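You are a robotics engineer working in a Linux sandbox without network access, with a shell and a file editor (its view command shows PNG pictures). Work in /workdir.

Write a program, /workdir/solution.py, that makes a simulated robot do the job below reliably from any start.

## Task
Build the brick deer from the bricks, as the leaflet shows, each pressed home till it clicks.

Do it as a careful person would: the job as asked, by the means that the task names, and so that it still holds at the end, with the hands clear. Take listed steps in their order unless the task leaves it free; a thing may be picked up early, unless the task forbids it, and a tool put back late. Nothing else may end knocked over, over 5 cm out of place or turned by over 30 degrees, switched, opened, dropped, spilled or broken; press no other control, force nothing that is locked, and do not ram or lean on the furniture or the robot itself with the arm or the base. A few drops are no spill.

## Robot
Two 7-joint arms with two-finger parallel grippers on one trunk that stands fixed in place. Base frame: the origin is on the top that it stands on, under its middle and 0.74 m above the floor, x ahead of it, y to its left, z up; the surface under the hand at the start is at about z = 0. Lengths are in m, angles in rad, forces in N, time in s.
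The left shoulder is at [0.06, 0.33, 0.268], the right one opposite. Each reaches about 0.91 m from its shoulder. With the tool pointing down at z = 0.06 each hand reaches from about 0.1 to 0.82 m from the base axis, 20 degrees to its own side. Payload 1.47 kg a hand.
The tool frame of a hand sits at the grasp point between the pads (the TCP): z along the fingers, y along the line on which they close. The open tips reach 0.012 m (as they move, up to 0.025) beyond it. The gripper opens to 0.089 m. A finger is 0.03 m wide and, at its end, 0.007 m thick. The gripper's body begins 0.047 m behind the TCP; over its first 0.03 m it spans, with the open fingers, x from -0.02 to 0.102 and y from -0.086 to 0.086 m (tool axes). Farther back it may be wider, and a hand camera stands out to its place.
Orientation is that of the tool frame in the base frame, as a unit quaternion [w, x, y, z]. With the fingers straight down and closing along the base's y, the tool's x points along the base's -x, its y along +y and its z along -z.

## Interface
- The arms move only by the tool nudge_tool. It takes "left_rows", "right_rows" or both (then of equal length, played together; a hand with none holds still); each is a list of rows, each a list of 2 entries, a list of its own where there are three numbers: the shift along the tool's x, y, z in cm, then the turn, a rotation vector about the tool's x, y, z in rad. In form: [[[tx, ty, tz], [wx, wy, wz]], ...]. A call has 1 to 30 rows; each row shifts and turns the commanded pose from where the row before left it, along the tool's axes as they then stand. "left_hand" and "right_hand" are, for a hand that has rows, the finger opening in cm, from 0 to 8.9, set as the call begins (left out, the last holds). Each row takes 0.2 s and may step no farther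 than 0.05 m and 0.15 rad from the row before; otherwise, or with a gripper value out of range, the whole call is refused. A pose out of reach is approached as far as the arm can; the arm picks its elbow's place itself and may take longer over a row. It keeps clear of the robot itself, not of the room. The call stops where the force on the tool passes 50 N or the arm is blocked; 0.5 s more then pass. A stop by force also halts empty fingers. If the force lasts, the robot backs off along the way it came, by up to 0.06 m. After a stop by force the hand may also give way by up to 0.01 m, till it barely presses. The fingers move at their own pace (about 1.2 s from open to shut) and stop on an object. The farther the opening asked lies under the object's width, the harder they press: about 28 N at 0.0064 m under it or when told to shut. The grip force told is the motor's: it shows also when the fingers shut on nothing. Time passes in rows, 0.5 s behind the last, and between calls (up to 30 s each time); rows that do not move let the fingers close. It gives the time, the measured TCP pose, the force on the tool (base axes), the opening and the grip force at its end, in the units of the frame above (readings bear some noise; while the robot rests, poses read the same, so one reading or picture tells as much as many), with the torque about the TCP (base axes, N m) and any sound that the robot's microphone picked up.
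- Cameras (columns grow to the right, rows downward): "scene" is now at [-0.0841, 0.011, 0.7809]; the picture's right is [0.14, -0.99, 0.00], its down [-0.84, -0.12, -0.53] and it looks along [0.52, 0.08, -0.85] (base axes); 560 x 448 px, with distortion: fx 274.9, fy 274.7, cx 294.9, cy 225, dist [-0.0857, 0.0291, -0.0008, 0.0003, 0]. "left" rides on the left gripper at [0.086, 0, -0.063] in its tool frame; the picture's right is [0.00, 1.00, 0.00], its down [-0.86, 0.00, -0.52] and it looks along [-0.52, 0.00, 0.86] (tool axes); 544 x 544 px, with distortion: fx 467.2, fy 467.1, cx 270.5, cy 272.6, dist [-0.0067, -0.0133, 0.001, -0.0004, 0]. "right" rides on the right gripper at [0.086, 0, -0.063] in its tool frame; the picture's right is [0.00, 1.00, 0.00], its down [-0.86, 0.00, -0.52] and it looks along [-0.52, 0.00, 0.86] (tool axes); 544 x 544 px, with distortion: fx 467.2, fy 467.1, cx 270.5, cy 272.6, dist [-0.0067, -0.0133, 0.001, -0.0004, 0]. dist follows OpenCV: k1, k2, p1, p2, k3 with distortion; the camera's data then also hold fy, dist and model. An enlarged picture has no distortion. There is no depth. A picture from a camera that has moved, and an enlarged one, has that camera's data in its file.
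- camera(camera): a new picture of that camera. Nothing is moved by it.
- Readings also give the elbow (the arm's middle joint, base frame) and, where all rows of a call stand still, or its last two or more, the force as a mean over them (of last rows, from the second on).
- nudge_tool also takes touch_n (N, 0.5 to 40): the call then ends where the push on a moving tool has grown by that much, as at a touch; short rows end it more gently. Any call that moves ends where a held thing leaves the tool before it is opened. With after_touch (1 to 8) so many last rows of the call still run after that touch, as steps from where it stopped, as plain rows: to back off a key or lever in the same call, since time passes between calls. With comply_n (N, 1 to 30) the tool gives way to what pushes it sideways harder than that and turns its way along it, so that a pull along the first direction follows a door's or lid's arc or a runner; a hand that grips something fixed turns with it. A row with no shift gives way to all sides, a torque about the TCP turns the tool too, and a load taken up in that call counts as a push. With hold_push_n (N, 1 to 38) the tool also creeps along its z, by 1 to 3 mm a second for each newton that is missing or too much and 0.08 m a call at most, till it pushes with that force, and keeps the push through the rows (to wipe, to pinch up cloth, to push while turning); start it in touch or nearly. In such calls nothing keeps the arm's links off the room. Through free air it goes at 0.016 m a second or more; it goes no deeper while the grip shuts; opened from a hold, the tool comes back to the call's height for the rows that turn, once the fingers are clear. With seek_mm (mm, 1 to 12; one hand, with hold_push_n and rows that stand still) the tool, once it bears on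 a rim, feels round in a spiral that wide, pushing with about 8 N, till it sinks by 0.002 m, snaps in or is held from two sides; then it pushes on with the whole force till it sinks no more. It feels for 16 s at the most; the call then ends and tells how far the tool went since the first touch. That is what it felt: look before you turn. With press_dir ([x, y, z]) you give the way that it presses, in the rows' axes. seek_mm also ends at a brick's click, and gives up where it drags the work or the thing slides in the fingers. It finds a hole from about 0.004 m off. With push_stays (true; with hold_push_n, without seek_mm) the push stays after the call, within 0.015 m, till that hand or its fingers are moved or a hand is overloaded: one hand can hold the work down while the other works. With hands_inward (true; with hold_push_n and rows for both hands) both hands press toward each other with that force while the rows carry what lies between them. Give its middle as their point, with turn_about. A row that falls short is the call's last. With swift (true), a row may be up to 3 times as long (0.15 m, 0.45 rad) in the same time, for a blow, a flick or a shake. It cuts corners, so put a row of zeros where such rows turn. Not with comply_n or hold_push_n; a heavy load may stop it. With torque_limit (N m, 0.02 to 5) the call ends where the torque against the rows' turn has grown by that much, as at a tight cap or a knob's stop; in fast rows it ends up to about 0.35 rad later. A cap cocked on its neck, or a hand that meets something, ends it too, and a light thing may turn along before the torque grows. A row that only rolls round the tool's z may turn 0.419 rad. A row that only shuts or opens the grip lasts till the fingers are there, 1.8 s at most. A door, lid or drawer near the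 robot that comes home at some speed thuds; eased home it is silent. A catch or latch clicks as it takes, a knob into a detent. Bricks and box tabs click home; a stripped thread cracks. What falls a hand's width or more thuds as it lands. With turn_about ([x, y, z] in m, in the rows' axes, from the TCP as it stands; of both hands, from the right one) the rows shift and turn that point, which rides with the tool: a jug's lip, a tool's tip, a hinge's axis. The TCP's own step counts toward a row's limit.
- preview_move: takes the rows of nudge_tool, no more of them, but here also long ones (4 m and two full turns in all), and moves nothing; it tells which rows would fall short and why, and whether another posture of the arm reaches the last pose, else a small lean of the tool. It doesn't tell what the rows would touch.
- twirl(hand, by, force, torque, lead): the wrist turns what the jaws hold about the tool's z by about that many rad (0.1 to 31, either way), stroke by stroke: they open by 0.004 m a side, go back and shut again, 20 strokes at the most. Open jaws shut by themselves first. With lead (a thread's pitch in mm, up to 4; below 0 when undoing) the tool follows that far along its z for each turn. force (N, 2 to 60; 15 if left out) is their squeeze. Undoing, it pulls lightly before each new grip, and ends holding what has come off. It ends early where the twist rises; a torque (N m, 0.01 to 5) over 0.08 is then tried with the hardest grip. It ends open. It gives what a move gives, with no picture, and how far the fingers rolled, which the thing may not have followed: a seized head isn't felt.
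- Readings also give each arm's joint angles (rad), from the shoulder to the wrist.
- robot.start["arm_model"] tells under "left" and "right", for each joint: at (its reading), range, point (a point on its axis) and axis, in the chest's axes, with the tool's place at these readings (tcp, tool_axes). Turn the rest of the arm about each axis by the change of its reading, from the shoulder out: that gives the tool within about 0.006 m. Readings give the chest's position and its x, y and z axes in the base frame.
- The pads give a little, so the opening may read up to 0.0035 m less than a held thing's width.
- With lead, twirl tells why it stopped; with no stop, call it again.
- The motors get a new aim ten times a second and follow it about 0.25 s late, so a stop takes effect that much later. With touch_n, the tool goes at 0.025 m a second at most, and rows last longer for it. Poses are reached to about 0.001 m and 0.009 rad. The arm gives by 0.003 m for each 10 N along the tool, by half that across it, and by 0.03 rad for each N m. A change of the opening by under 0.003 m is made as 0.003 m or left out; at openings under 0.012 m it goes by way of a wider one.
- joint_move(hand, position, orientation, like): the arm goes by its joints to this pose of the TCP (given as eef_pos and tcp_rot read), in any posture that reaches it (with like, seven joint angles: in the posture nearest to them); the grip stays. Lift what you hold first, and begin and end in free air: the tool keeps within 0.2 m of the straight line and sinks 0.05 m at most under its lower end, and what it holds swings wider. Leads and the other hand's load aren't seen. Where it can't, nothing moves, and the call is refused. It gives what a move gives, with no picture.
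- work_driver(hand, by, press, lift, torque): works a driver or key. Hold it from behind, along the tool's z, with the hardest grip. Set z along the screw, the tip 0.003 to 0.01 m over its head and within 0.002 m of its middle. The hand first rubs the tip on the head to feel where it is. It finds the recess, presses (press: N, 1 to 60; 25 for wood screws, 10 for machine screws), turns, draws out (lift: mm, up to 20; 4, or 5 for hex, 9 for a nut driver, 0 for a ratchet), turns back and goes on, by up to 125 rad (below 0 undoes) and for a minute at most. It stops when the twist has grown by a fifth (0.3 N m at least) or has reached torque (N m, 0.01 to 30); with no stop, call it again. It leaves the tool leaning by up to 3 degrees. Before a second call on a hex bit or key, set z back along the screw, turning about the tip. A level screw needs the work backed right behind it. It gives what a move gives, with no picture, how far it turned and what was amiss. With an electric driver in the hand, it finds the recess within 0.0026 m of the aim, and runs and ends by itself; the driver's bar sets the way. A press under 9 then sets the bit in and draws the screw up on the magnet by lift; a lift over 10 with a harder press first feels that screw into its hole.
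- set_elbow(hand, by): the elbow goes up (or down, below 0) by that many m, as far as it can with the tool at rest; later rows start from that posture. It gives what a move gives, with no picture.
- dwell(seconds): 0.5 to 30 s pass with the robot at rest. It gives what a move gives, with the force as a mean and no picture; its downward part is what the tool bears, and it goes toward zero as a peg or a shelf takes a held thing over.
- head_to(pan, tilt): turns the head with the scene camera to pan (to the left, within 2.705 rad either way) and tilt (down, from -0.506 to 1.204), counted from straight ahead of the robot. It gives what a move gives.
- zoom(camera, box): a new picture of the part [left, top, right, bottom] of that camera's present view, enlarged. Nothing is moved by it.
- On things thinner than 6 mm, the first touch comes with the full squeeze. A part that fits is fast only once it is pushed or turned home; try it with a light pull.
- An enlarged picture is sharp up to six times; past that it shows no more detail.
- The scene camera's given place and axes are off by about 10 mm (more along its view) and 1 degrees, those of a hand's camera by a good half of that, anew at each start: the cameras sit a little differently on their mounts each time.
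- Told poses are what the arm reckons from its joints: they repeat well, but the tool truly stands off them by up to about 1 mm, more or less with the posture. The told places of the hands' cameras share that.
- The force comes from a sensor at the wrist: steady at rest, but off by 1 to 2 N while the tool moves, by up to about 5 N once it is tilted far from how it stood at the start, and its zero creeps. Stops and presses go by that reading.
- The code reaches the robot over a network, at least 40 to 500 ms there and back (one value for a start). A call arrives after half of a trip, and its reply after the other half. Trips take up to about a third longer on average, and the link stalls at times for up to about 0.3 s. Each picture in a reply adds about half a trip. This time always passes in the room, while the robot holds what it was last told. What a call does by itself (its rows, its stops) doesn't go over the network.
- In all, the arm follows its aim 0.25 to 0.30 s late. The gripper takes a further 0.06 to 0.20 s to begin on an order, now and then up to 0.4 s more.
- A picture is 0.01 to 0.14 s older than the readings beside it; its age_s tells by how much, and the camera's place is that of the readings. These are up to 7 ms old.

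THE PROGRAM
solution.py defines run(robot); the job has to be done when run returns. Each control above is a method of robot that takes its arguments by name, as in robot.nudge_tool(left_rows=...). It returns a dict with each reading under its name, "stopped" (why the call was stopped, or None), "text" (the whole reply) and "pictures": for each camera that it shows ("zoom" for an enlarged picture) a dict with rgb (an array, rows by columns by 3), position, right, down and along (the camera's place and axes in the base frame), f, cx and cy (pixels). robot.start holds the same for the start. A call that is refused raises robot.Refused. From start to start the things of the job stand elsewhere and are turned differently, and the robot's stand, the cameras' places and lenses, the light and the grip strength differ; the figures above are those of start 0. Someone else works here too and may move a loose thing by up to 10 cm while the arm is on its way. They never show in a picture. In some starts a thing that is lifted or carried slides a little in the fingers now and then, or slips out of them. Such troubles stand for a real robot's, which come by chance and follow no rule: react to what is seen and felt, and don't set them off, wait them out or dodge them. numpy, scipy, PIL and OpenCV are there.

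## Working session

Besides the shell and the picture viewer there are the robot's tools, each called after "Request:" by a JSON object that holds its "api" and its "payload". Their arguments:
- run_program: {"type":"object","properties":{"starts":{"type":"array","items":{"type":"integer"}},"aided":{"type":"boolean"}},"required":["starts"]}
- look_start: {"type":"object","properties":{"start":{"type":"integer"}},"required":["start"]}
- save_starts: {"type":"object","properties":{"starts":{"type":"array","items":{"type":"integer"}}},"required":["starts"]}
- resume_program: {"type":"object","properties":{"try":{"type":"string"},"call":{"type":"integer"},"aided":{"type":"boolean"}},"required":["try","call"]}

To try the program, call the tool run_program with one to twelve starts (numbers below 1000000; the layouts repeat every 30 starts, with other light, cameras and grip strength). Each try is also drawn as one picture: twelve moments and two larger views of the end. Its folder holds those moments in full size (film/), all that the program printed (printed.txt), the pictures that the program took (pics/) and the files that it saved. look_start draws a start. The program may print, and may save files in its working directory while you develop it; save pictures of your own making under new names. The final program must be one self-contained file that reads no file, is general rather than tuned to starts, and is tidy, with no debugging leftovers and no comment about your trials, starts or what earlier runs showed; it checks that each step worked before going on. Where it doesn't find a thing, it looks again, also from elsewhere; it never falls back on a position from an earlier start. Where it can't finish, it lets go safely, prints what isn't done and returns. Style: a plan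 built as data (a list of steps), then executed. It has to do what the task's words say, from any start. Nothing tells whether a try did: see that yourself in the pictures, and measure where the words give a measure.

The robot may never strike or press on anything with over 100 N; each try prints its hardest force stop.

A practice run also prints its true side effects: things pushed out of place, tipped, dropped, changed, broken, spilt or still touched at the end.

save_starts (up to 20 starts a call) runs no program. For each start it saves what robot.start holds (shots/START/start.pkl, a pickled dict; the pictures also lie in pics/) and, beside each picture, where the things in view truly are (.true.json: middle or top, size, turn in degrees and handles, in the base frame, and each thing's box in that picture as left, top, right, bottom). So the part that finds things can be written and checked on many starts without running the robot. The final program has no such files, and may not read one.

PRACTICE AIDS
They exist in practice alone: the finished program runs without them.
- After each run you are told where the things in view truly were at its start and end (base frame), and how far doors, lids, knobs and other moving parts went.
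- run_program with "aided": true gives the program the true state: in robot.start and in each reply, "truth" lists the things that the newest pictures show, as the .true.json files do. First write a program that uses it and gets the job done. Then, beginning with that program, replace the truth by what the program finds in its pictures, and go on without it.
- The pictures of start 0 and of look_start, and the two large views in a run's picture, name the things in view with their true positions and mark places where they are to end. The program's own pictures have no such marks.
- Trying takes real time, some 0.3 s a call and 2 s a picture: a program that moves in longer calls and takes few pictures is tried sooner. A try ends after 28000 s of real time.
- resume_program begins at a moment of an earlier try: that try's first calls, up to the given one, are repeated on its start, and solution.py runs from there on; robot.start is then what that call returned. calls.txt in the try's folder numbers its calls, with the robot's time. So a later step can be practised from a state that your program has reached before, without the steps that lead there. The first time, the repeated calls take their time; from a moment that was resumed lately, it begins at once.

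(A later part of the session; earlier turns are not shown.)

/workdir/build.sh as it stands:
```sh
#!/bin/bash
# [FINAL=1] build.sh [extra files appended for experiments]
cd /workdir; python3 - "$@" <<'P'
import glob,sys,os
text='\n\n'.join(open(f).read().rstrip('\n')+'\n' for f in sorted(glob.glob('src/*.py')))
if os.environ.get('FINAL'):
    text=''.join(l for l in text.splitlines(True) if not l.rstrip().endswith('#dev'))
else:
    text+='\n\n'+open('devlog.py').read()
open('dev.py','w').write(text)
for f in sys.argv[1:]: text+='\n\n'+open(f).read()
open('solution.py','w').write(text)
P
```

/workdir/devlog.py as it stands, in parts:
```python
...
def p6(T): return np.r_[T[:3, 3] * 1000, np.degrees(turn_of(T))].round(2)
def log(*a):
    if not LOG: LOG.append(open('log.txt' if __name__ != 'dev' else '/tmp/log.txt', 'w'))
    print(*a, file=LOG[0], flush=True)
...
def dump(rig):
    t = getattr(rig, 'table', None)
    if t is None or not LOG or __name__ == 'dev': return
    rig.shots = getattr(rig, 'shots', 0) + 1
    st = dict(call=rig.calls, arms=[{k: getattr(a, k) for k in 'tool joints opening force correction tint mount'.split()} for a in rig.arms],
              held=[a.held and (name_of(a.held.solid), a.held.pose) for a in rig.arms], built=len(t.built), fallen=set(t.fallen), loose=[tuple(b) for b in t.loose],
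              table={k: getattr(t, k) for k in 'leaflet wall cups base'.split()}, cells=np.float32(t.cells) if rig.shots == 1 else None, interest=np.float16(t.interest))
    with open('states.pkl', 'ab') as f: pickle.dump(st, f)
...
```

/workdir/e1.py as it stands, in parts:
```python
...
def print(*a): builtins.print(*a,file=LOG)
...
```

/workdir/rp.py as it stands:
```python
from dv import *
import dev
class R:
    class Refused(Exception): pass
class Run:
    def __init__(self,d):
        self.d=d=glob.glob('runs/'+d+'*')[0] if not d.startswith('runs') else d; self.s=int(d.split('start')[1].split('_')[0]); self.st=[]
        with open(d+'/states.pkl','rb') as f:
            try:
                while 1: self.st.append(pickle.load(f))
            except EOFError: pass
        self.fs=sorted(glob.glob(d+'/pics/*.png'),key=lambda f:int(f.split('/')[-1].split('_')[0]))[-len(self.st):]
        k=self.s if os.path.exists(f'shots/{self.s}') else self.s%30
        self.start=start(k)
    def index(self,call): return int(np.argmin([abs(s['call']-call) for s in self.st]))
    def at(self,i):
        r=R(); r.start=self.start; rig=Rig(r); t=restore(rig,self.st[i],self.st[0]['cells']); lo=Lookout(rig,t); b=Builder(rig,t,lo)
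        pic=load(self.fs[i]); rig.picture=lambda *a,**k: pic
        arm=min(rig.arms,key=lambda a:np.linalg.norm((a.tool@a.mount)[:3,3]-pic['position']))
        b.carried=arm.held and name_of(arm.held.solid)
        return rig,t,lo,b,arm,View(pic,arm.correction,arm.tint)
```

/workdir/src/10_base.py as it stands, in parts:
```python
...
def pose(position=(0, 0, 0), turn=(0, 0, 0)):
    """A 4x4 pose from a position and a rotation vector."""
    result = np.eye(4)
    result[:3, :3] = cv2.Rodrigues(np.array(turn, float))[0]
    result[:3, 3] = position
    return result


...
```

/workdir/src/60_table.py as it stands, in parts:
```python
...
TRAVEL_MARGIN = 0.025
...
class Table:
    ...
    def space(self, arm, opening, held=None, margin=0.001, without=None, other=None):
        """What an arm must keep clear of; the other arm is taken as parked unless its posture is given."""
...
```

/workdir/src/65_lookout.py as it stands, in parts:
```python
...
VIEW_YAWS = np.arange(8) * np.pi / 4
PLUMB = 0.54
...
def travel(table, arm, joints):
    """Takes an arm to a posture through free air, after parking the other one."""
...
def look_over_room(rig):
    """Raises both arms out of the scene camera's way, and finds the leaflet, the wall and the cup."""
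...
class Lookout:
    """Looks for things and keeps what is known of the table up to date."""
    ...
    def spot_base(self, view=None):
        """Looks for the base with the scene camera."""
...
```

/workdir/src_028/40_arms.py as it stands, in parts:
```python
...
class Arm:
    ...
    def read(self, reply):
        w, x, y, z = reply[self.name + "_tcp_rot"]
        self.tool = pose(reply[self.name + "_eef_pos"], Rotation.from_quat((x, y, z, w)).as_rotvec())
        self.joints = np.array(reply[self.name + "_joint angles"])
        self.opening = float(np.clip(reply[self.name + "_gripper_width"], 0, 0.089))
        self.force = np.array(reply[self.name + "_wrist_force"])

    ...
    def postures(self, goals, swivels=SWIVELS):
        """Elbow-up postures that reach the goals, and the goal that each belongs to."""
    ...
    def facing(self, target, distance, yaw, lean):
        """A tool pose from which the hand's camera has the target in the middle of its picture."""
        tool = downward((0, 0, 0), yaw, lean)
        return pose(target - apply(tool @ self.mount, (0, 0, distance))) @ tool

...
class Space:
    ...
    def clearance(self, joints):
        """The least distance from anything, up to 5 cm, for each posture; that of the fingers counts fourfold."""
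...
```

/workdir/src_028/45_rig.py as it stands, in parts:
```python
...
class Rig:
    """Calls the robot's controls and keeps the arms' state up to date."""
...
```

```bash
cd /workdir && sed -n 251,480p src/80_builder.py
```

```text
                clicks = rig.sounds["click"]
            if rig.sounds["click"] > clicks:
                return 0
            return LIGHT_PUSH if height() > MOUTH_HEIGHT else min(GRIP_LIMIT, 1 + 4.5 * step.studs)

        for offset in OFFSETS:
            self.steady(arm, raised(home, LAST_HEIGHT) @ pose(offset))
            lead = arm.lead()
            self.touch(arm, zero)
            log("  touch", (1000 * (arm.tool - home)[2, 3]).round(2), p6(inverse(home) @ arm.tool)[:2], arm.force - zero)  #dev
            if height() < STUD_HEIGHT + 0.0005:
                self.press(arm, zero, allowed)
            jams += height() < MOUTH_HEIGHT
            if height() < JAM_HEIGHT or jams > 2:
                self.ease(arm, lead)
                log("   ease", arm.force - zero, (1000 * height()).round(2), rig.sounds["click"] > clicks)  #dev
                return rig.sounds["click"] > clicks
            top = max(top, arm.tool[2, 3])
            home = self.sight(arm, step, height())
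            log("   JAM", (1000 * height()).round(2)) if height() < MOUTH_HEIGHT else 0  #dev
            self.ease(arm, lead, LAST_HEIGHT - height())
        raise Setback("the brick does not go onto its studs")

    def put(self, arm, step, way):
        """Carries the held brick to its seat, presses it on and lets go."""
        table = self.table
        travel(table, arm, way.joints)
        self.check_hold(arm)
        self.face = BOTTOM
        arm.held = see_held(self.rig.look(arm, CLOSE_UP), arm, True)
        self.face = None
        see_work(self.lookout.survey(arm), arm, table, step, 0.007)
        opening = arm.opening + SNUG
        self.check_way(arm, table.space(arm, opening), [self.home(arm, step)])
        self.face = BOTTOM
        self.clicked, self.firmed = self.seat(arm, step), False
        self.rig.set_fingers(arm, opening)
        arm.held = None
        table.built.append(Body(KINDS[step.kind].solid, seat_of(step)))
        self.rise()

    def firm(self, step, spot, limit, opening=0.0):
        """Presses with the fingertips on the studs over a spot of the base plate; gives what was heard."""
        rig, table, before = self.rig, self.table, self.rig.sounds.copy()
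        over = np.add(spot, (0, 0, STUD_HEIGHT + finger_reach(opening) + 0.006))
        goals = [table.base @ downward(over, yaw) for yaw in VIEW_YAWS[::4 if opening else 2]]
        options = [(way.cost + gap(arm.tool, table.base)[0], arm, way) for arm in rig.arms
                   for way in approaches(table.space(arm, opening), goals) if way]
        if not options:
            raise Setback(f"no hand can press on the {step.name}")
        _, arm, way = min(options, key=lambda option: option[0])
        tool = inverse(table.base) @ way.goal
        rig.set_fingers(arm, opening)
        travel(table, arm, way.joints)
        see_work(self.lookout.survey(arm), arm, table, step, 0.007)
        self.creep(arm, table.base @ tool)
        zero, lead = arm.force, arm.lead()
        self.touch(arm, zero)
        self.press(arm, zero, lambda: limit)
        self.ease(arm, lead, 0.002)
        self.rise()
        return rig.sounds - before

    def mislay(self, kind, point):
        """Notes that a brick has got away about here."""
        table = self.table
        table.fallen.add(kind)
        table.heed(point, 0.08, 1)
        table.heed(point, 0.2, 0.5)
        table.over_work = table.at_base(point)

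    def confirm(self, step):
        """Presses the last brick home if it has not clicked yet, and checks by sight that it sits in its seat."""
        table = self.table
        if not (self.clicked or self.firmed):
            top = apply(seat_of(step), KINDS[step.kind].solid.studs.mean(0))
            self.clicked = self.firm(step, top, min(FINGERTIP_LIMIT, 6 * step.studs))["click"] > 0
            self.firmed = True
            self.doubts += not self.clicked
        arm, tools = min(self.rig.arms, key=lambda arm: gap(arm.tool, table.base)[0]), []
        for least in (0.45, 0.45, 0.33 if self.clicked else 0.45):
            if tools or not self.lookout.faces(arm, table.standing()[-1]):
                arm = self.lookout.face_brick(table.standing()[-1], tools)
            tools.append(arm.tool)
            found = see_work(self.lookout.survey(arm), arm, table, step, 0.005)
            table.base = levelled(table.base)
            own = found.agrees[found.outline.owner == found.outline.owner.max()]
            log("  confirm", len(own), own.mean().round(2))  #dev
            if own.mean() > least:
                return True
        self.mislay(step.kind, (table.base @ table.built.pop().pose)[:3, 3])
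        raise Setback("the brick is not in its seat")

    def balk(self, brick):
        """Gives up the spot for a brick, as something seems to lie there; but not spot after spot."""
        self.balks += 1
        if self.balks < 3:
            self.table.heed(middle_of(brick), 0.04, 1)
            raise Setback(f"something lies where the {brick.kind} was to be laid")

    def lay_down(self, arm):
        """Sets the held brick down on the table, if it can be done where it can then be taken with a better grip."""
        rig, table = self.rig, self.table
        layings = self.planner.layings(arm, self.kind, arm.held, self.face or BOTTOM)
        if not layings:
            raise Setback(f"there is no place to lay the {self.kind}")
        way, brick = self.planner.helpful(layings) or layings[0]
        log(" lay", p6(brick.pose), self.face, laying_lean(way.goal, BOTTOM)[0].round(2))  #dev
        travel(table, arm, way.joints)
        self.check_hold(arm)
        view = self.lookout.survey(arm)
        if view.puzzling[grown(view.mask([body_of(brick)]), 20)].any():
            self.balk(brick)
        self.check_way(arm, table.space(arm, arm.opening + ROOMY, arm.held), [just_over(way.goal), raised(way.goal, 0.003)])
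        self.creep(arm, just_over(way.goal))
        rig.glide(arm, raised(way.goal, -0.001), step=0.002, touch_n=2)
        self.check_hold(arm)
        log("  laid", p6(inverse(way.goal) @ arm.tool), arm.force)  #dev
        if (arm.tool - way.goal)[2, 3] > 0.006:
            self.balk(brick)
        rig.set_fingers(arm, arm.opening + ROOMY)
        arm.held = None
        table.loose.append(brick)
        self.rise()

    def recover(self):
        """Notes a lost brick, lifts the hands out of tight places, and finds the base again if it was lost."""
        rig, table = self.rig, self.table
        for arm in rig.arms:
            if arm.held is not None and not self.holds(arm):
                log("  LOST at", p6(arm.tool), arm.opening)  #dev
                self.mislay(self.kind, (arm.tool @ arm.held.pose)[:3, 3])
                arm.held = None
                rig.set_fingers(arm, arm.opening + SNUG)
        if self.descent is not None:
            self.rise()
        if self.base_lost:
            self.lookout.locate_base()
            self.base_lost = False
        if table.base is not None:
            table.base = levelled(table.base)

    def advance(self, step):
        """Has one go at a step; a brick that is not gripped right for its seat is laid down to be taken anew."""
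        if self.holder() is None:
            self.lookout.search(step.kind)
            self.take(self.planner.choose(step))
        arm = self.holder()
        way = None if self.face else self.planner.seating(arm, step, inverse(arm.held.pose), arm.opening)
        if way is None:
            self.lay_down(arm)
        else:
            self.put(arm, step, way)

    def build(self, step):
        """Takes a step of the plan further; tells whether it is done."""
        if len(self.table.built) == PLAN.index(step):
            self.advance(step)
        return len(self.table.built) > PLAN.index(step) and self.confirm(step)

    def secure(self, firming):
        """Presses on the finished deer if a joint is in doubt; tells whether all has stayed together."""
        if not self.doubts + self.rig.sounds["pop"]:
            return True
        spot = (firming.x * PITCH, firming.y * PITCH, firming.level * PLATE)
        return not self.firm(firming.step, spot, firming.force, firming.opening)["pop"]

    def leave(self):
        """Lays down what is still held and takes the hands away."""
        if self.holder() is not None:
            self.lay_down(self.holder())
        self.lookout.park()

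    def persist(self, job):
        """Has goes at a job, recovering from setbacks, until one ends without telling False; tells whether one did."""
        setbacks = 0
        for _ in range(job.tries):
            log("STEP", job.name, "call", self.rig.calls)  #dev
            for arm in self.rig.arms:
                arm.unrest = 0.4 * max(setbacks - 1, 0)
            try:
                self.recover()
                if job.action(*job.arguments) is not False:
                    return True
            except Setback as setback:
                log("SETBACK", setback)  #dev
                print(f"{job.name}: {setback}")
                self.base_lost |= isinstance(setback, BaseMoved)
                setbacks += 1
        return False


# ---------------------------------------------------------------- the whole job

Job = namedtuple("Job", "name tries action arguments")


def jobs_for(builder, first_view):
    lookout = builder.lookout
    return ([Job("finding the base plate", 3, lookout.spot_base, [first_view])]
            + [Job(f"calibrating the {arm.name} camera", 3, lookout.calibrate, [arm]) for arm in builder.rig.arms]
            + [Job("looking at the leaflet", 3, lookout.study_leaflet, [])]
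            + [Job(step.name, TRIES, builder.build, [step]) for step in PLAN]
            + [Job(f"firming the {firming.step.name}", 3, builder.secure, [firming]) for firming in FIRMINGS])


def run(robot):
    rig = Rig(robot)
    try:
        table, view = look_over_room(rig)
    except Setback as setback:
        print(f"Nothing is built: {setback}")
        return
    builder = Builder(rig, table, Lookout(rig, table))
    jobs = jobs_for(builder, view)
    while jobs and builder.persist(jobs[0]):
        jobs.pop(0)
    builder.base_lost = False
    leaving = Job("taking the hands away", 4, builder.leave, [])
    if not builder.persist(leaving):
        jobs.append(leaving)
    print("Not done: " + ", ".join(job.name for job in jobs) if jobs else "The deer is built.")
```

```bash
cd /workdir && sed -n 36,66p src/65_lookout.py; ls runs | tail -12; d=$(ls -d runs/030_start5*); grep -n "HEARD\|SETBACK" $d/log.txt | grep -v click | head -60; cat t28.py
```

```text
def look_over_room(rig):
    """Raises both arms out of the scene camera's way, and finds the leaflet, the wall and the cup."""
    for arm in rig.arms:
        rig.swing(arm, arm.parked())
    view = scene_view(rig)
    leaflet, score = find_leaflet(view)
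    for pan in (0.0, -0.6, 0.6):
        if score < 0.9:
            rig.move("head_to", pan=pan, tilt=1.0)
            view = scene_view(rig)
            leaflet, score = find_leaflet(view)
    log("leaflet", p6(leaflet), score)  #dev
    if score < 0.7:
        raise Setback("the leaflet is not to be seen")
    wall = find_wall(view, leaflet)
    local = apply(inverse(wall), view.ground(view.pixels()))
    top = (local[..., 0] < 0.15) & (local[..., 0] > -0.85) & (np.abs(local[..., 1]) < 0.85) & ~view.blocked
    return Table(rig, leaflet, wall, find_cups(view, top & ~grown(view.mask([Body(LEAFLET, leaflet)]), 6))), view


def sharpness(distances):
    """How well bricks are told apart from these distances, from 0 to 1."""
    return np.interp(distances, (0.2, 0.45, 0.6, 0.8), (0.98, 0.9, 0.5, 0.0))


class Lookout:
    """Looks for things and keeps what is known of the table up to date."""

    def __init__(self, rig, table):
        self.rig, self.table = rig, table
029_start91
029_start92
029_start98
030_start0
030_start13
030_start25
030_start29
030_start3
030_start5
030_start6
030_start7
031_start5
76:SETBACK test drop
93:   HEARD 105 nudge_tool stopped in row 14 (left hand): the force on the tool changed by as much as was asked; the commanded pose now lies on the row's line, as far along as the tool got []
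100:SETBACK the base plate is not where it was
227:   HEARD 257 nudge_tool stopped in row 15 (left hand): the force on the tool changed by as much as was asked; the commanded pose now lies on the row's line, as far along as the tool got []
241:SETBACK test drop
257:   HEARD 298 nudge_tool stopped in row 14 (left hand): the force on the tool changed by as much as was asked; the commanded pose now lies on the row's line, as far along as the tool got []
308:SETBACK the white slope is not where it was
360:SETBACK test drop
373:   HEARD 436 nudge_tool stopped in row 11 (right hand): the force on the tool changed by as much as was asked; the commanded pose now lies on the row's line, as far along as the tool got []
375:SETBACK something lies where the white 2x2 was to be laid
380:   HEARD 442 nudge_tool stopped in row 10 (right hand): the force on the tool changed by as much as was asked; the commanded pose now lies on the row's line, as far along as the tool got []
382:SETBACK something lies where the white 2x2 was to be laid
387:   HEARD 449 nudge_tool stopped in row 8 (right hand): the force on the tool changed by as much as was asked; the commanded pose now lies on the row's line, as far along as the tool got []
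557:   HEARD 631 nudge_tool None ['heard: thud']
559:SETBACK test drop
618:   HEARD 692 joint_move stopped (left hand): the force on the tool passed its limit at 74 N (the readings are from after the stop); the commanded pose is now the measured one []
619:SETBACK the left arm was stopped: stopped (left hand): the force on the tool passed its limit at 74 N (the readings are from after the stop); the commanded pose is now the measured one
621:   HEARD 693 joint_move stopped (left hand): the force on the tool passed its limit at 355 N (the readings are from after the stop); the commanded pose is now the measured one []
622:SETBACK the left arm was stopped: stopped (left hand): the force on the tool passed its limit at 355 N (the readings are from after the stop); the commanded pose is now the measured one
629:SETBACK there is no place to look from
631:SETBACK there is no place to look from
741:   HEARD 838 nudge_tool stopped in row 14 (left hand): the force on the tool changed by as much as was asked; the commanded pose now lies on the row's line, as far along as the tool got []
823:   HEARD 935 nudge_tool None ['heard: thud']
825:SETBACK test drop
843:SETBACK the beige 1x4 plate is not where it was
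849:   HEARD 956 nudge_tool stopped in row 2 (left hand): the held thing left the tool; the commanded pose is now the measured one []
851:SETBACK the brick is not in the left hand
869:SETBACK the beige 1x4 plate is not where it was
876:SETBACK the brick is not in the left hand
894:SETBACK the beige 1x4 plate is not where it was
904:   HEARD 1011 nudge_tool stopped in row 15 (left hand): the force on the tool changed by as much as was asked; the commanded pose now lies on the row's line, as far along as the tool got []
from rp import *
import dev
rows=[]
for d in sorted(glob.glob('runs/02[89]_*')+glob.glob('runs/030_*')):
    r=Run(d); rig,t,lo,b,arm,view=r.at(len(r.st)-1)
    for i,s in enumerate(r.st):
        for a,sa,h in zip(rig.arms,s['arms'],s['held']):
            j=sa['joints']
            if np.abs(j-np.r_[PARKED,0])[:6].max()<0.3: continue
            c,rad=a.balls(j[None],0.05); c=c[0]
            w=-apply(inverse(t.wall),c)[:,0]-rad
            own=(np.linalg.norm(c[19:,None]-c[None,:10],axis=2)-rad[19:,None]-rad[:10]).min()
            tool=sa['tool']; low='zoom' in r.fs[i]
            rows.append((low,*j[:6],w[14:].min(),w[5:14].min(),own,np.linalg.norm((tool[:3,3]-a.shoulder)[:2]),(c[20]-a.shoulder)[0],int(d.split('start')[1])))
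R=np.array(rows); names='j1 j2 j3 j4 j5 j6 wall_outer wall_inner own rad wristx'.split()
for low in (1,0):
    X=R[R[:,0]==low]; print('pick/seat' if low else 'views',len(X))
    for k,n in enumerate(names): print('  ',n.ljust(10),np.percentile(X[:,k+1],[0,0.2,1,5,50,95,99,99.8,100]).round(3))
```

```bash
cd /workdir && ls -la runs/031_start5* | head -20; cat runs/031_start5/printed.txt | head -60; tail -5 runs/031_start5/calls.txt; head -c 1500 solution.py; ls -lt | head
```

```text
total 1272
drwxr-xr-x   4 agent agent    4096 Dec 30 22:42 .
drwxr-xr-x 100 agent agent    4096 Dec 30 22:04 ..
-rw-r--r--   1 agent agent   15316 Jan  1  1970 calls.txt
drwxr-xr-x   2 agent agent    4096 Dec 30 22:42 film
-rw-r--r--   1 agent agent 1257590 Jan  1  1970 film.png
drwxr-xr-x   2 agent agent    4096 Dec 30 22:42 pics
-rw-r--r--   1 agent agent    1106 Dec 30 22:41 printed.txt
-rw-r--r--   1 agent agent     232 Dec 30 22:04 solution.py
stopped stopped (left hand): the force on the tool passed its limit at 74 N (the readings are from after the stop); the commanded pose is now the measured one
time 1293.8
left_eef_pos [-0.0451, 0.3916, 0.3803]
left_tcp_rot [0.084, 0.978, -0.142, 0.128]
left_wrist_force [0.3, -1.5, -0.1]
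left_ft_torque [0.11, 0.1, 0.03]
left_gripper_width 0.0356
left_grip_force 0.8
left_joint angles [-1.855, -0.981, -0.304, 2.248, -0.15, 2.133, -2.342]
left_elbow [0.1051, 0.119, 0.473]
right_eef_pos [0.2742, -0.2026, 0.5903]
right_tcp_rot [0.028, 0.132, 0.991, 0.009]
right_wrist_force [-0.7, -0.5, -0.4]
right_ft_torque [0.09, -0.11, 0.01]
right_gripper_width 0.0079
right_grip_force 0.0
right_joint angles [0.009, -0.414, 0.278, 1.283, 0.127, 2.196, -2.531]
right_elbow [-0.012, -0.316, 0.5571]
chest position [-0.0, 0.0, 0.2679]
chest axes [[1.0, -0.0001, 0.0], [0.0001, 1.0, 0.0], [0.0, 0.0, 1.0]]
head pan, tilt [-0.08, 1.044]
stops so far 1, the hardest at 74 N
stopped (left hand) the force on the tool passed its limit at 74 N (the readings are from after the stop); the commanded pose is now the measured one
691 1288.4 s camera
692 1293.8 s joint_move
693 1296.0 s head_to
694 1296.4 s camera
695 1297.0 s camera
"""Builds the brick deer of the leaflet on its base plate."""

import itertools
import re
from collections import Counter, namedtuple
from contextlib import contextmanager

import cv2
import numpy as np
from scipy.ndimage import binary_fill_holes
from scipy.optimize import least_squares
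from scipy.sparse.csgraph import dijkstra
from scipy.spatial.transform import Rotation

PITCH = 0.016
BRICK = 0.0192
PLATE = 0.0064
STUD_HEIGHT = 0.00415
STUD_RADIUS = 0.0046
BORE_RADIUS = 0.00292
PLAY = 0.00025
SLOPE_LIP = 0.004
WALL = 0.003
TUBE_RADII, PIN_RADII = (0.0048, 0.0065), (0.0033,)
BASE_TOP = PLATE + STUD_HEIGHT

CHANCE = np.random.default_rng(0)


# ---------------------------------------------------------------- poses

def pose(position=(0, 0, 0), turn=(0, 0, 0)):
    """A 4x4 pose from a position and a rotation vector."""
    result = np.eye(4)
    result[:3, :3] = cv2.Rodrigues(np.array(turn, float))[0]
    result[:3, 3] = position
    return result


def flat(x, y, yaw, z=0.0):
    return pose((x, y, z), (0, 0, yaw))


def inverse(frame):
    result = np.eye(4)
    result[:3, :3] = frame[:3, :3].T
    result[:3, 3] = -frame[:3, :3].T @ frame[:3, 3]
    return result


def apply(frame, points):
    return np.asarray(points) @ frame[:3, :3].T + frame[:3, 3]


def turn_of(frame):
    return Rotation.from_matrix(frame[..., :3, :3]).as_rotvec()


def yaw_of(frame):
    return np.arctan2(frame[1, 0], frame[0, 0])


def levelled(frame):
    return flat(frame[0, 3], frame[1, 3], yaw_ototal 756
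-rw-r--r--   1 agent agent   1035 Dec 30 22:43 t28.py
-rw-r--r--   1 agent agent   1076 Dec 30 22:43 t27.py
-rw-r--r--   1 agent agent 122248 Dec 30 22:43 solution.py
-rw-r--r--   1 agent agent 122248 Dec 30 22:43 dev.py
drwxr-xr-x 100 agent agent   4096 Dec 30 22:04 runs
-rw-r--r--   1 agent agent    520 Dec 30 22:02 t26.py
-rw-r--r--   1 agent agent    724 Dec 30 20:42 e_over.py
drwxr-xr-x   2 agent agent   4096 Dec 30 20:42 src
```

```bash
cd /workdir && d=$(ls -d runs/030_start5*); sed -n 600,632p $d/log.txt; sed -n 686,696p $d/calls.txt | cut -c1-420
```

```text
  travel left 1 0.01 [0.05 0.05]
  survey left 2 1 known 3 green 0.0
   ledge 0.068 [0.67 0.82 0.67 0.69] [13 13 13 13]
   ledge 0.087 [0.67 0.6 ] [13 13]
   ledge 0.126 [0.7 0.8] [13 13]
   ledge 0.132 [0.66 0.62 0.72 0.64 0.76 0.66 0.67 0.64] [13 13 13 13 13 13 13 13]
  travel left 1 0.05 [0.0309 0.0353]
  travel right 2 0.12 [0.0468 0.0478]
  survey right 0 3 known 3 green 0.0
  travel right 2 0.04 [0.0295 0.0295]
  survey right 0 1 known 3 green 0.0
  travel right 1 0.02 [0.05 0.05]
  survey right 0 3 known 3 green 0.0
  travel right 2 0.03 [0.0279 0.0282]
  survey right 0 1 known 3 green 0.0
  travel right 1 0.05 [0.05 0.05]
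  travel left 2 0.09 [0.0325 0.03  ]
  survey left 0 2 known 3 green 0.0
   HEARD 692 joint_move stopped (left hand): the force on the tool passed its limit at 74 N (the readings are from after the stop); the commanded pose is now the measured one []
SETBACK the left arm was stopped: stopped (left hand): the force on the tool passed its limit at 74 N (the readings are from after the stop); the commanded pose is now the measured one
STEP right antler's stem call 692
   HEARD 693 joint_move stopped (left hand): the force on the tool passed its limit at 355 N (the readings are from after the stop); the commanded pose is now the measured one []
SETBACK the left arm was stopped: stopped (left hand): the force on the tool passed its limit at 355 N (the readings are from after the stop); the commanded pose is now the measured one
STEP right antler's stem call 693
  travel left 2 0.05 [0.0313 0.0353]
  travel right 1 0.05 [0.024  0.0244]
  survey right 0 1 known 3 green 0.0
  travel right 1 0.02 [0.05 0.05]
  survey right 2 2 known 3 green 0.0
SETBACK there is no place to look from
STEP right antler's stem call 700
SETBACK there is no place to look from
STEP right antler's stem call 700
686 1280.9 s joint_move
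687 1282.9 s joint_move
688 1284.5 s joint_move
689 1286.2 s joint_move
690 1287.9 s joint_move
691 1288.4 s camera
692 1293.8 s joint_move
693 1295.8 s joint_move
694 1298.4 s joint_move
695 1300.7 s joint_move
696 1305.1 s joint_move
```

```bash
cd /workdir && cat t27.py; python3 t27.py; python3 - <<'P'
import glob,re,numpy as np
ds=[]
for d in sorted(glob.glob('runs/02[89]_*')+glob.glob('runs/030_*')):
    L=[l.split() for l in open(d+'/calls.txt')]
    L=[l for l in L if len(l)>3 and l[0].isdigit()]
    for a,b in zip(L,L[1:]):
        if b[3]=='joint_move': ds.append(float(b[1])-float(a[1]))
ds=np.array(ds); print(len(ds),np.percentile(ds,[1,25,50,75,90,95,99,99.9]))
P
```

```text
from rp import *
import dev
r=Run('runs/030_start5'); rig,t,lo,b,arm,view=r.at(136); arm=rig.arms[0]
j0=arm.joints.copy(); j1=np.array([-1.855, -0.981, -0.304, 2.248, -0.15, 2.133, -2.342])
print('dir',(j1-j0).round(2),'to park',(arm.parked()-j0).round(2))
sp=t.space(arm,arm.opening,None,TRAVEL_MARGIN)
print('clear',sp.clearance(np.linspace(j0,j1,6)))
c,rad=arm.balls(j1[None],arm.opening); c=c[0]
for k in list(range(5,24))+list(range(24,28)): 
    d=np.linalg.norm(c[:10]-c[k],axis=1)-rad[:10]-rad[k]
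    print(k,(c[k]*1000).round(),rad[k],'wall',round(-apply(inverse(t.wall),c[k])[0]-rad[k],3),'trunk',d.min().round(3) if k>18 else '')
print('max y of hand',(c[24:,1]+rad[24:]).max())
fs=sorted(glob.glob('runs/031_start5/pics/*.png'))[-2:]; ims=[]
for f in fs:
    p=load(f); v=View(p); im=canvas(v,2)
    if 'scene' in f:
        for q,rr in zip(c,rad):
            u=v.project(q); cv2.circle(im,(int(u[0]*2),int(u[1]*2)),int(rr*v.scale(q)*2),(0,255,255),1)
    ims.append(cv2.resize(im,(int(im.shape[1]*800/im.shape[0]),800)))
cv2.imwrite('/tmp/a.png',np.hstack(ims))
dir [ 0.38 -0.01  0.25 -0.14 -0.02  0.04  0.16] to park [ 2.2   0.55  0.85 -1.11  0.27  0.1   0.  ]
clear [ 0.0325  0.032   0.0303  0.012  -0.0076 -0.024 ]
5 [132. 351. 268.] 0.052 wall 0.063 trunk 
6 [151. 305. 301.] 0.048 wall 0.113 trunk 
7 [163. 243. 343.] 0.05 wall 0.173 trunk 
8 [ 91. 222. 343.] 0.052 wall 0.191 trunk 
9 [104. 178. 374.] 0.048 wall 0.239 trunk 
10 [108. 143. 420.] 0.05 wall 0.272 trunk 
11 [105. 119. 472.] 0.052 wall 0.295 trunk 
12 [ 43.  88. 455.] 0.048 wall 0.329 trunk 
13 [ 14. 118. 504.] 0.045 wall 0.302 trunk 
14 [-15. 150. 556.] 0.047 wall 0.267 trunk 
15 [ 41. 188. 576.] 0.045 wall 0.231 trunk 
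16 [ 12. 238. 592.] 0.042 wall 0.184 trunk 
17 [-16. 277. 605.] 0.042 wall 0.145 trunk 
18 [-78. 304. 616.] 0.038 wall 0.121 trunk 
19 [-116.  350.  631.] 0.04 wall 0.073 trunk 0.285
20 [-68. 376. 637.] 0.043 wall 0.045 trunk 0.273
21 [-86. 410. 626.] 0.043 wall 0.01 trunk 0.288
22 [-102.  442.  621.] 0.045 wall -0.024 trunk 0.304
23 [-89. 430. 563.] 0.042 wall -0.009 trunk 0.249
24 [-77. 420. 514.] 0.042 wall 0.002 trunk 0.198
25 [ 20. 383. 466.] 0.022 wall 0.06 trunk 0.132
26 [ -2. 393. 490.] 0.016 wall 0.056 trunk 0.168
27 [-27. 404. 513.] 0.016 wall 0.044 trunk 0.199
max y of hand 0.46860713482731725
4344 [1.2    1.7    2.1    2.9    3.8    4.7    6.1    7.5314]
```

```bash
cd /workdir && cat > e_swing.py <<'P'
def run(robot):
    rig = Rig(robot)
    table, view = look_over_room(rig)
    lo = Lookout(rig, table); lo.spot_base(view)
    table.wall = table.wall @ pose((-0.01, 0, 0))
    rec = []
    plain = rig.move
    def move(control, **a):
        arm = rig.arms[a.get('hand') == 'right']; before = arm.joints.copy(); 
        t0 = rec[-1][-1] if rec else 0
        try: reply = plain(control, **a)
        except Refusal as e:
            rec.append((arm.name, before, np.array(a['like']), None, str(e), t0)); raise
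        if control == 'joint_move': rec.append((arm.name, before, np.array(a['like']), arm.joints.copy(), reply['text'][:200], reply['time']))
        return reply
    rig.move = move
    rng = np.random.default_rng(1)
    for k in range(60):
        arm = rig.arms[(k // 15) % 2]
        for _ in range(500):
            aim = table.cells[rng.integers(len(table.cells))]
            goal = arm.facing(aim, rng.choice([0.25, 0.42]), rng.choice(VIEW_YAWS), rng.choice([PLUMB, 0.2]))
            if k % 2 and np.linalg.norm((goal[:3, 3] - arm.shoulder)[:2]) > 0.25: continue
            js, _w = arm.postures([goal], (rng.choice([0, 0.5, -0.5]),))
            if len(js) and table.space(arm, arm.opening, None, TRAVEL_MARGIN).clearance(js)[0] > 0.02: break
        try: travel(table, arm, js[0])
        except Setback as e: print(k, e)
    pickle.dump((rec, table.wall), open('rec.pkl', 'wb'))
P
./build.sh e_swing.py
```

```text
(no output)
```

Request:
{"api": "run_program", "payload": {"starts": [5,3]}}

```text
start 5: the program crashed; ended at 20 s after 9 calls; force stops 0; side effects: none; picture: runs/032_start5/film.png
truly, at the start (base frame, m): green base plate middle [0.477, -0.175, 0.005], turned 59.0 degrees; black two-by-two brick middle [0.398, -0.037, 0.012], turned -20.0 degrees; black two-by-two brick middle [0.364, 0.04, 0.012], turned 156.0 degrees; brown two-by-two brick middle [0.42, 0.09, 0.012], turned -169.0 degrees; brown two-by-two brick middle [0.247, 0.048, 0.012], turned 79.0 degrees; brown two-by-six brick middle [0.783, -0.003, 0.012], turned -15.0 degrees; white two-by-two sloped brick middle [0.615, -0.003, 0.012], turned -36.0 degrees; white two-by-two brick middle [0.161, 0.165, 0.012], turned 127.0 degrees; brown two-by-two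 brick middle [0.404, 0.169, 0.012], turned -75.0 degrees; brown two-by-three brick middle [0.292, -0.082, 0.012], turned -135.0 degrees; brown two-by-four building plate middle [0.245, 0.132, 0.005], turned -126.0 degrees; beige one-by-two brick middle [0.105, -0.038, 0.012], turned -118.0 degrees; beige one-by-two brick middle [0.607, -0.18, 0.012], turned 17.0 degrees; beige one-by-four building plate middle [0.623, -0.11, 0.005], turned 147.0 degrees; beige one-by-four building plate middle [0.18, -0.1, 0.005], turned 66.0 degrees; leaflet middle [0.418, 0.337, 0.133], turned -1.0 degrees
truly, at the end (base frame, m): green base plate middle [0.477, -0.175, 0.005], turned 59.0 degrees; black two-by-two brick middle [0.398, -0.037, 0.012], turned -20.0 degrees; black two-by-two brick middle [0.364, 0.04, 0.012], turned 156.0 degrees; brown two-by-two brick middle [0.42, 0.09, 0.012], turned -169.0 degrees; brown two-by-two brick middle [0.247, 0.048, 0.012], turned 79.0 degrees; brown two-by-six brick middle [0.783, -0.003, 0.012], turned -15.0 degrees; white two-by-two sloped brick middle [0.615, -0.003, 0.012], turned -36.0 degrees; white two-by-two brick middle [0.161, 0.165, 0.012], turned 127.0 degrees; brown two-by-two brick middle [0.404, 0.169, 0.012], turned -75.0 degrees; brown two-by-three brick middle [0.292, -0.082, 0.012], turned -135.0 degrees; brown two-by-four building plate middle [0.245, 0.132, 0.005], turned -126.0 degrees; beige one-by-two brick middle [0.105, -0.038, 0.012], turned -118.0 degrees; beige one-by-two brick middle [0.607, -0.18, 0.012], turned 17.0 degrees; beige one-by-four building plate middle [0.623, -0.11, 0.005], turned 147.0 degrees; beige one-by-four building plate middle [0.18, -0.1, 0.005], turned 66.0 degrees; leaflet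 middle [0.418, 0.337, 0.133], turned -1.0 degrees
Traceback (most recent call last):
  File "solution.py", line 2515, in run
    try: travel(table, arm, js[0])
                            ~~^^^
IndexError: index 0 is out of bounds for axis 0 with size 0

start 3: the program crashed; ended at 118 s after 52 calls; force stops 0; side effects: none; picture: runs/032_start3/film.png
truly, at the start (base frame, m): green base plate middle [0.522, 0.064, 0.005], turned 95.0 degrees; black two-by-two brick middle [0.306, -0.108, 0.012], turned 91.0 degrees; black two-by-two brick middle [0.707, -0.019, 0.012], turned -150.0 degrees; brown two-by-two brick middle [0.353, 0.263, 0.012], turned -179.0 degrees; brown two-by-two brick middle [0.669, -0.088, 0.012], turned 144.0 degrees; brown two-by-six brick middle [0.12, 0.097, 0.012], turned 101.0 degrees; white two-by-two sloped brick middle [0.502, -0.127, 0.012], turned 57.0 degrees; white two-by-two brick middle [0.395, -0.178, 0.012], turned -128.0 degrees; brown two-by-two brick middle [0.694, 0.198, 0.012], turned 92.0 degrees; brown two-by-three brick middle [0.733, -0.178, 0.012], turned -4.0 degrees; brown two-by-four building plate middle [0.322, 0.071, 0.005], turned 48.0 degrees; beige one-by-two brick middle [0.808, -0.136, 0.012], turned -142.0 degrees; beige one-by-two brick middle [0.425, 0.039, 0.012], turned 155.0 degrees; beige one-by-four building plate middle [0.609, 0.154, 0.005], turned 95.0 degrees; beige one-by-four building plate middle [0.593, -0.109, 0.005], turned -62.0 degrees; leaflet middle [0.545, -0.338, 0.133], turned -179.0 degrees
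truly, at the end (base frame, m): green base plate middle [0.522, 0.064, 0.005], turned 95.0 degrees; black two-by-two brick middle [0.306, -0.108, 0.012], turned 91.0 degrees; black two-by-two brick middle [0.707, -0.019, 0.012], turned -150.0 degrees; brown two-by-two brick middle [0.353, 0.263, 0.012], turned -179.0 degrees; brown two-by-two brick middle [0.669, -0.088, 0.012], turned 144.0 degrees; brown two-by-six brick middle [0.12, 0.097, 0.012], turned 101.0 degrees; white two-by-two sloped brick middle [0.502, -0.127, 0.012], turned 57.0 degrees; white two-by-two brick middle [0.395, -0.178, 0.012], turned -128.0 degrees; brown two-by-two brick middle [0.694, 0.198, 0.012], turned 92.0 degrees; brown two-by-three brick middle [0.733, -0.178, 0.012], turned -4.0 degrees; brown two-by-four building plate middle [0.322, 0.071, 0.005], turned 48.0 degrees; beige one-by-two brick middle [0.808, -0.136, 0.012], turned -142.0 degrees; beige one-by-two brick middle [0.425, 0.039, 0.012], turned 155.0 degrees; beige one-by-four building plate middle [0.609, 0.154, 0.005], turned 95.0 degrees; beige one-by-four building plate middle [0.593, -0.109, 0.005], turned -62.0 degrees
15 the right arm was stopped: stopped (right hand): the arm was blocked (upper arm on something outside); the commanded pose is now the measured one
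Traceback (most recent call last):
  File "solution.py", line 2515, in run
    try: travel(table, arm, js[0])
                            ~~^^^
IndexError: index 0 is out of bounds for axis 0 with size 0
```

```bash
cd /workdir && python3 - <<'P'
s=open('e_swing.py').read()
s=s.replace("for _ in range(500):","for _ in range(100000):")
s=s.replace("    table.wall = table.wall @ pose((-0.01, 0, 0))\n","    table.wall = table.wall @ pose((-0.01, 0, 0))\n    log('wall', p6(table.wall))\n")
s=s.replace("        try: travel(table, arm, js[0])","        pickle.dump((rec, table.wall, table.leaflet), open('rec.pkl', 'wb'))\n        try: travel(table, arm, js[0])")
s=s.replace("    pickle.dump((rec, table.wall), open('rec.pkl', 'wb'))","    pickle.dump((rec, table.wall, table.leaflet), open('rec.pkl', 'wb'))")
s=s.replace("if k % 2 and np.linalg","if k % 2 and _ < 3000 and np.linalg").replace("if len(js) and table","if len(js) and table")
open('e_swing.py','w').write(s)
P
cat runs/032_start3/log.txt | tail -8; ./build.sh e_swing.py
```

```text
   HEARD 37 joint_move stopped (right hand): the arm was blocked (upper arm on something outside); the commanded pose is now the measured one []
  travel right 1 0.06 [0.0266 0.027 ]
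  travel right 1 0.06 [0.05 0.05]
  travel right 1 0.02 [0.0361 0.0365]
  travel right 3 0.03 [0.0148 0.0169]
  travel right 2 0.01 [0.05 0.05]
  travel right 1 0.07 [0.028  0.0243]
  travel right 1 0.01 [0.05 0.05]
```

View /workdir/runs/032_start3/film.png

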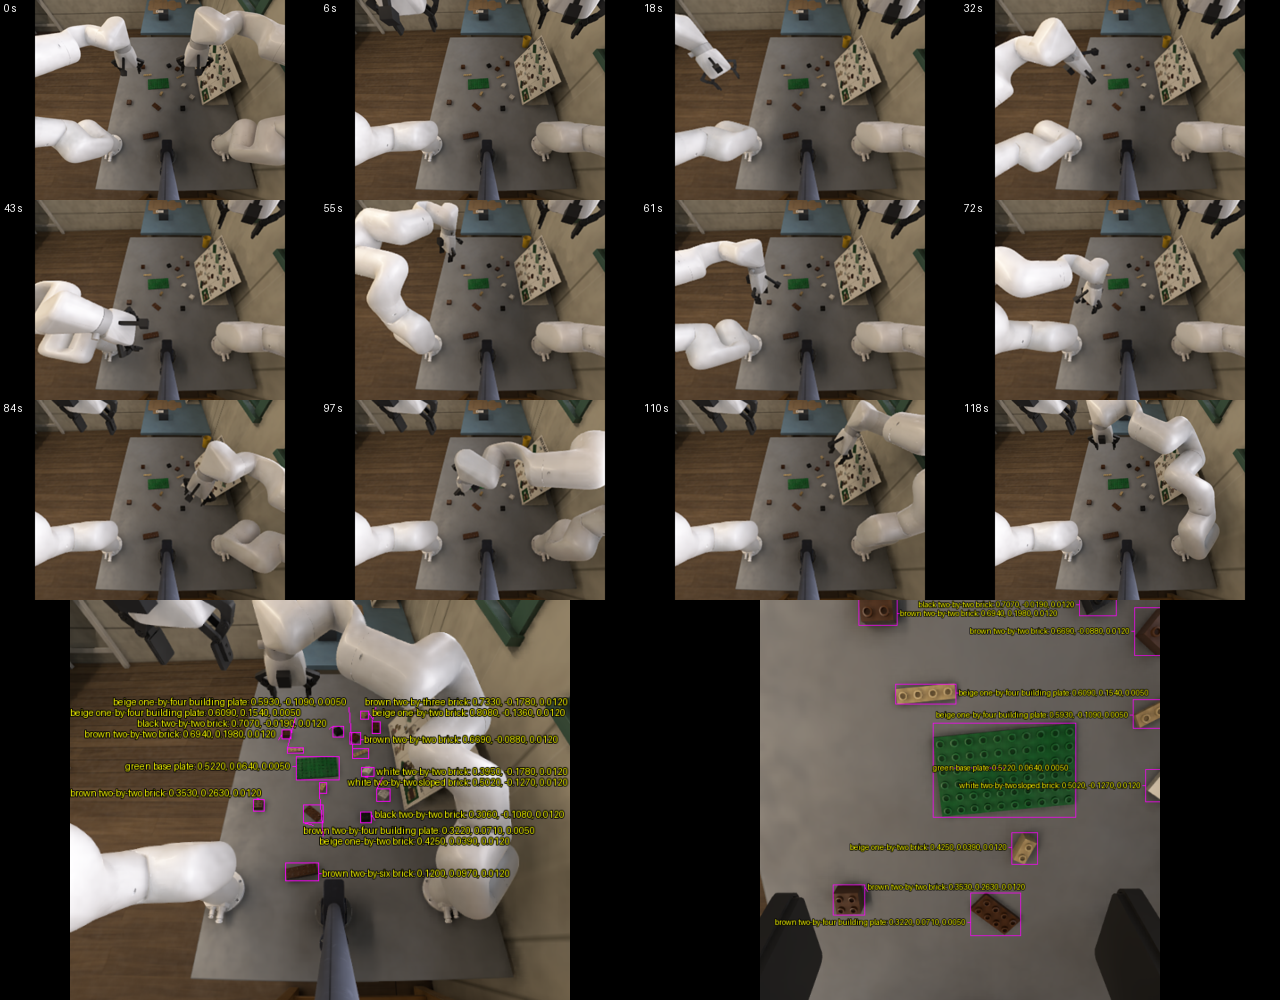

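Request:
{"api": "run_program", "payload": {"starts": [5,3]}}

```text
start 5: the program ran to its end; ended at 352 s after 138 calls; force stops 0; side effects: none; picture: runs/033_start5/film.png
truly, at the start (base frame, m): green base plate middle [0.477, -0.175, 0.005], turned 59.0 degrees; black two-by-two brick middle [0.398, -0.037, 0.012], turned -20.0 degrees; black two-by-two brick middle [0.364, 0.04, 0.012], turned 156.0 degrees; brown two-by-two brick middle [0.42, 0.09, 0.012], turned -169.0 degrees; brown two-by-two brick middle [0.247, 0.048, 0.012], turned 79.0 degrees; brown two-by-six brick middle [0.783, -0.003, 0.012], turned -15.0 degrees; white two-by-two sloped brick middle [0.615, -0.003, 0.012], turned -36.0 degrees; white two-by-two brick middle [0.161, 0.165, 0.012], turned 127.0 degrees; brown two-by-two brick middle [0.404, 0.169, 0.012], turned -75.0 degrees; brown two-by-three brick middle [0.292, -0.082, 0.012], turned -135.0 degrees; brown two-by-four building plate middle [0.245, 0.132, 0.005], turned -126.0 degrees; beige one-by-two brick middle [0.105, -0.038, 0.012], turned -118.0 degrees; beige one-by-two brick middle [0.607, -0.18, 0.012], turned 17.0 degrees; beige one-by-four building plate middle [0.623, -0.11, 0.005], turned 147.0 degrees; beige one-by-four building plate middle [0.18, -0.1, 0.005], turned 66.0 degrees; leaflet middle [0.418, 0.337, 0.133], turned -1.0 degrees
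truly, at the end (base frame, m): green base plate middle [0.477, -0.175, 0.005], turned 59.0 degrees; black two-by-two brick middle [0.398, -0.037, 0.012], turned -20.0 degrees; black two-by-two brick middle [0.364, 0.04, 0.012], turned 156.0 degrees; brown two-by-two brick middle [0.42, 0.09, 0.012], turned -169.0 degrees; brown two-by-two brick middle [0.247, 0.048, 0.012], turned 79.0 degrees; brown two-by-six brick middle [0.783, -0.003, 0.012], turned -15.0 degrees; white two-by-two sloped brick middle [0.615, -0.003, 0.012], turned -36.0 degrees; white two-by-two brick middle [0.161, 0.165, 0.012], turned 127.0 degrees; brown two-by-two brick middle [0.404, 0.169, 0.012], turned -75.0 degrees; brown two-by-three brick middle [0.292, -0.082, 0.012], turned -135.0 degrees; brown two-by-four building plate middle [0.245, 0.132, 0.005], turned -126.0 degrees; beige one-by-two brick middle [0.105, -0.038, 0.012], turned -118.0 degrees; beige one-by-two brick middle [0.607, -0.18, 0.012], turned 17.0 degrees; beige one-by-four building plate middle [0.623, -0.11, 0.005], turned 147.0 degrees; beige one-by-four building plate middle [0.18, -0.1, 0.005], turned 66.0 degrees

start 3: the program ran to its end; ended at 337 s after 143 calls; force stops 0; side effects: none; picture: runs/033_start3/film.png
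truly, at the start (base frame, m): green base plate middle [0.522, 0.064, 0.005], turned 95.0 degrees; black two-by-two brick middle [0.306, -0.108, 0.012], turned 91.0 degrees; black two-by-two brick middle [0.707, -0.019, 0.012], turned -150.0 degrees; brown two-by-two brick middle [0.353, 0.263, 0.012], turned -179.0 degrees; brown two-by-two brick middle [0.669, -0.088, 0.012], turned 144.0 degrees; brown two-by-six brick middle [0.12, 0.097, 0.012], turned 101.0 degrees; white two-by-two sloped brick middle [0.502, -0.127, 0.012], turned 57.0 degrees; white two-by-two brick middle [0.395, -0.178, 0.012], turned -128.0 degrees; brown two-by-two brick middle [0.694, 0.198, 0.012], turned 92.0 degrees; brown two-by-three brick middle [0.733, -0.178, 0.012], turned -4.0 degrees; brown two-by-four building plate middle [0.322, 0.071, 0.005], turned 48.0 degrees; beige one-by-two brick middle [0.808, -0.136, 0.012], turned -142.0 degrees; beige one-by-two brick middle [0.425, 0.039, 0.012], turned 155.0 degrees; beige one-by-four building plate middle [0.609, 0.154, 0.005], turned 95.0 degrees; beige one-by-four building plate middle [0.593, -0.109, 0.005], turned -62.0 degrees; leaflet middle [0.545, -0.338, 0.133], turned -179.0 degrees
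truly, at the end (base frame, m): green base plate middle [0.522, 0.064, 0.005], turned 95.0 degrees; black two-by-two brick middle [0.306, -0.108, 0.012], turned 91.0 degrees; black two-by-two brick middle [0.707, -0.019, 0.012], turned -150.0 degrees; brown two-by-two brick middle [0.353, 0.263, 0.012], turned -179.0 degrees; brown two-by-two brick middle [0.669, -0.088, 0.012], turned 144.0 degrees; brown two-by-six brick middle [0.12, 0.097, 0.012], turned 101.0 degrees; white two-by-two sloped brick middle [0.502, -0.127, 0.012], turned 57.0 degrees; brown two-by-two brick middle [0.694, 0.198, 0.012], turned 92.0 degrees; brown two-by-three brick middle [0.733, -0.178, 0.012], turned -4.0 degrees; brown two-by-four building plate middle [0.322, 0.071, 0.005], turned 48.0 degrees; beige one-by-two brick middle [0.808, -0.136, 0.012], turned -142.0 degrees; beige one-by-two brick middle [0.425, 0.039, 0.012], turned 155.0 degrees; beige one-by-four building plate middle [0.609, 0.154, 0.005], turned 95.0 degrees; beige one-by-four building plate middle [0.593, -0.109, 0.005], turned -62.0 degrees
```

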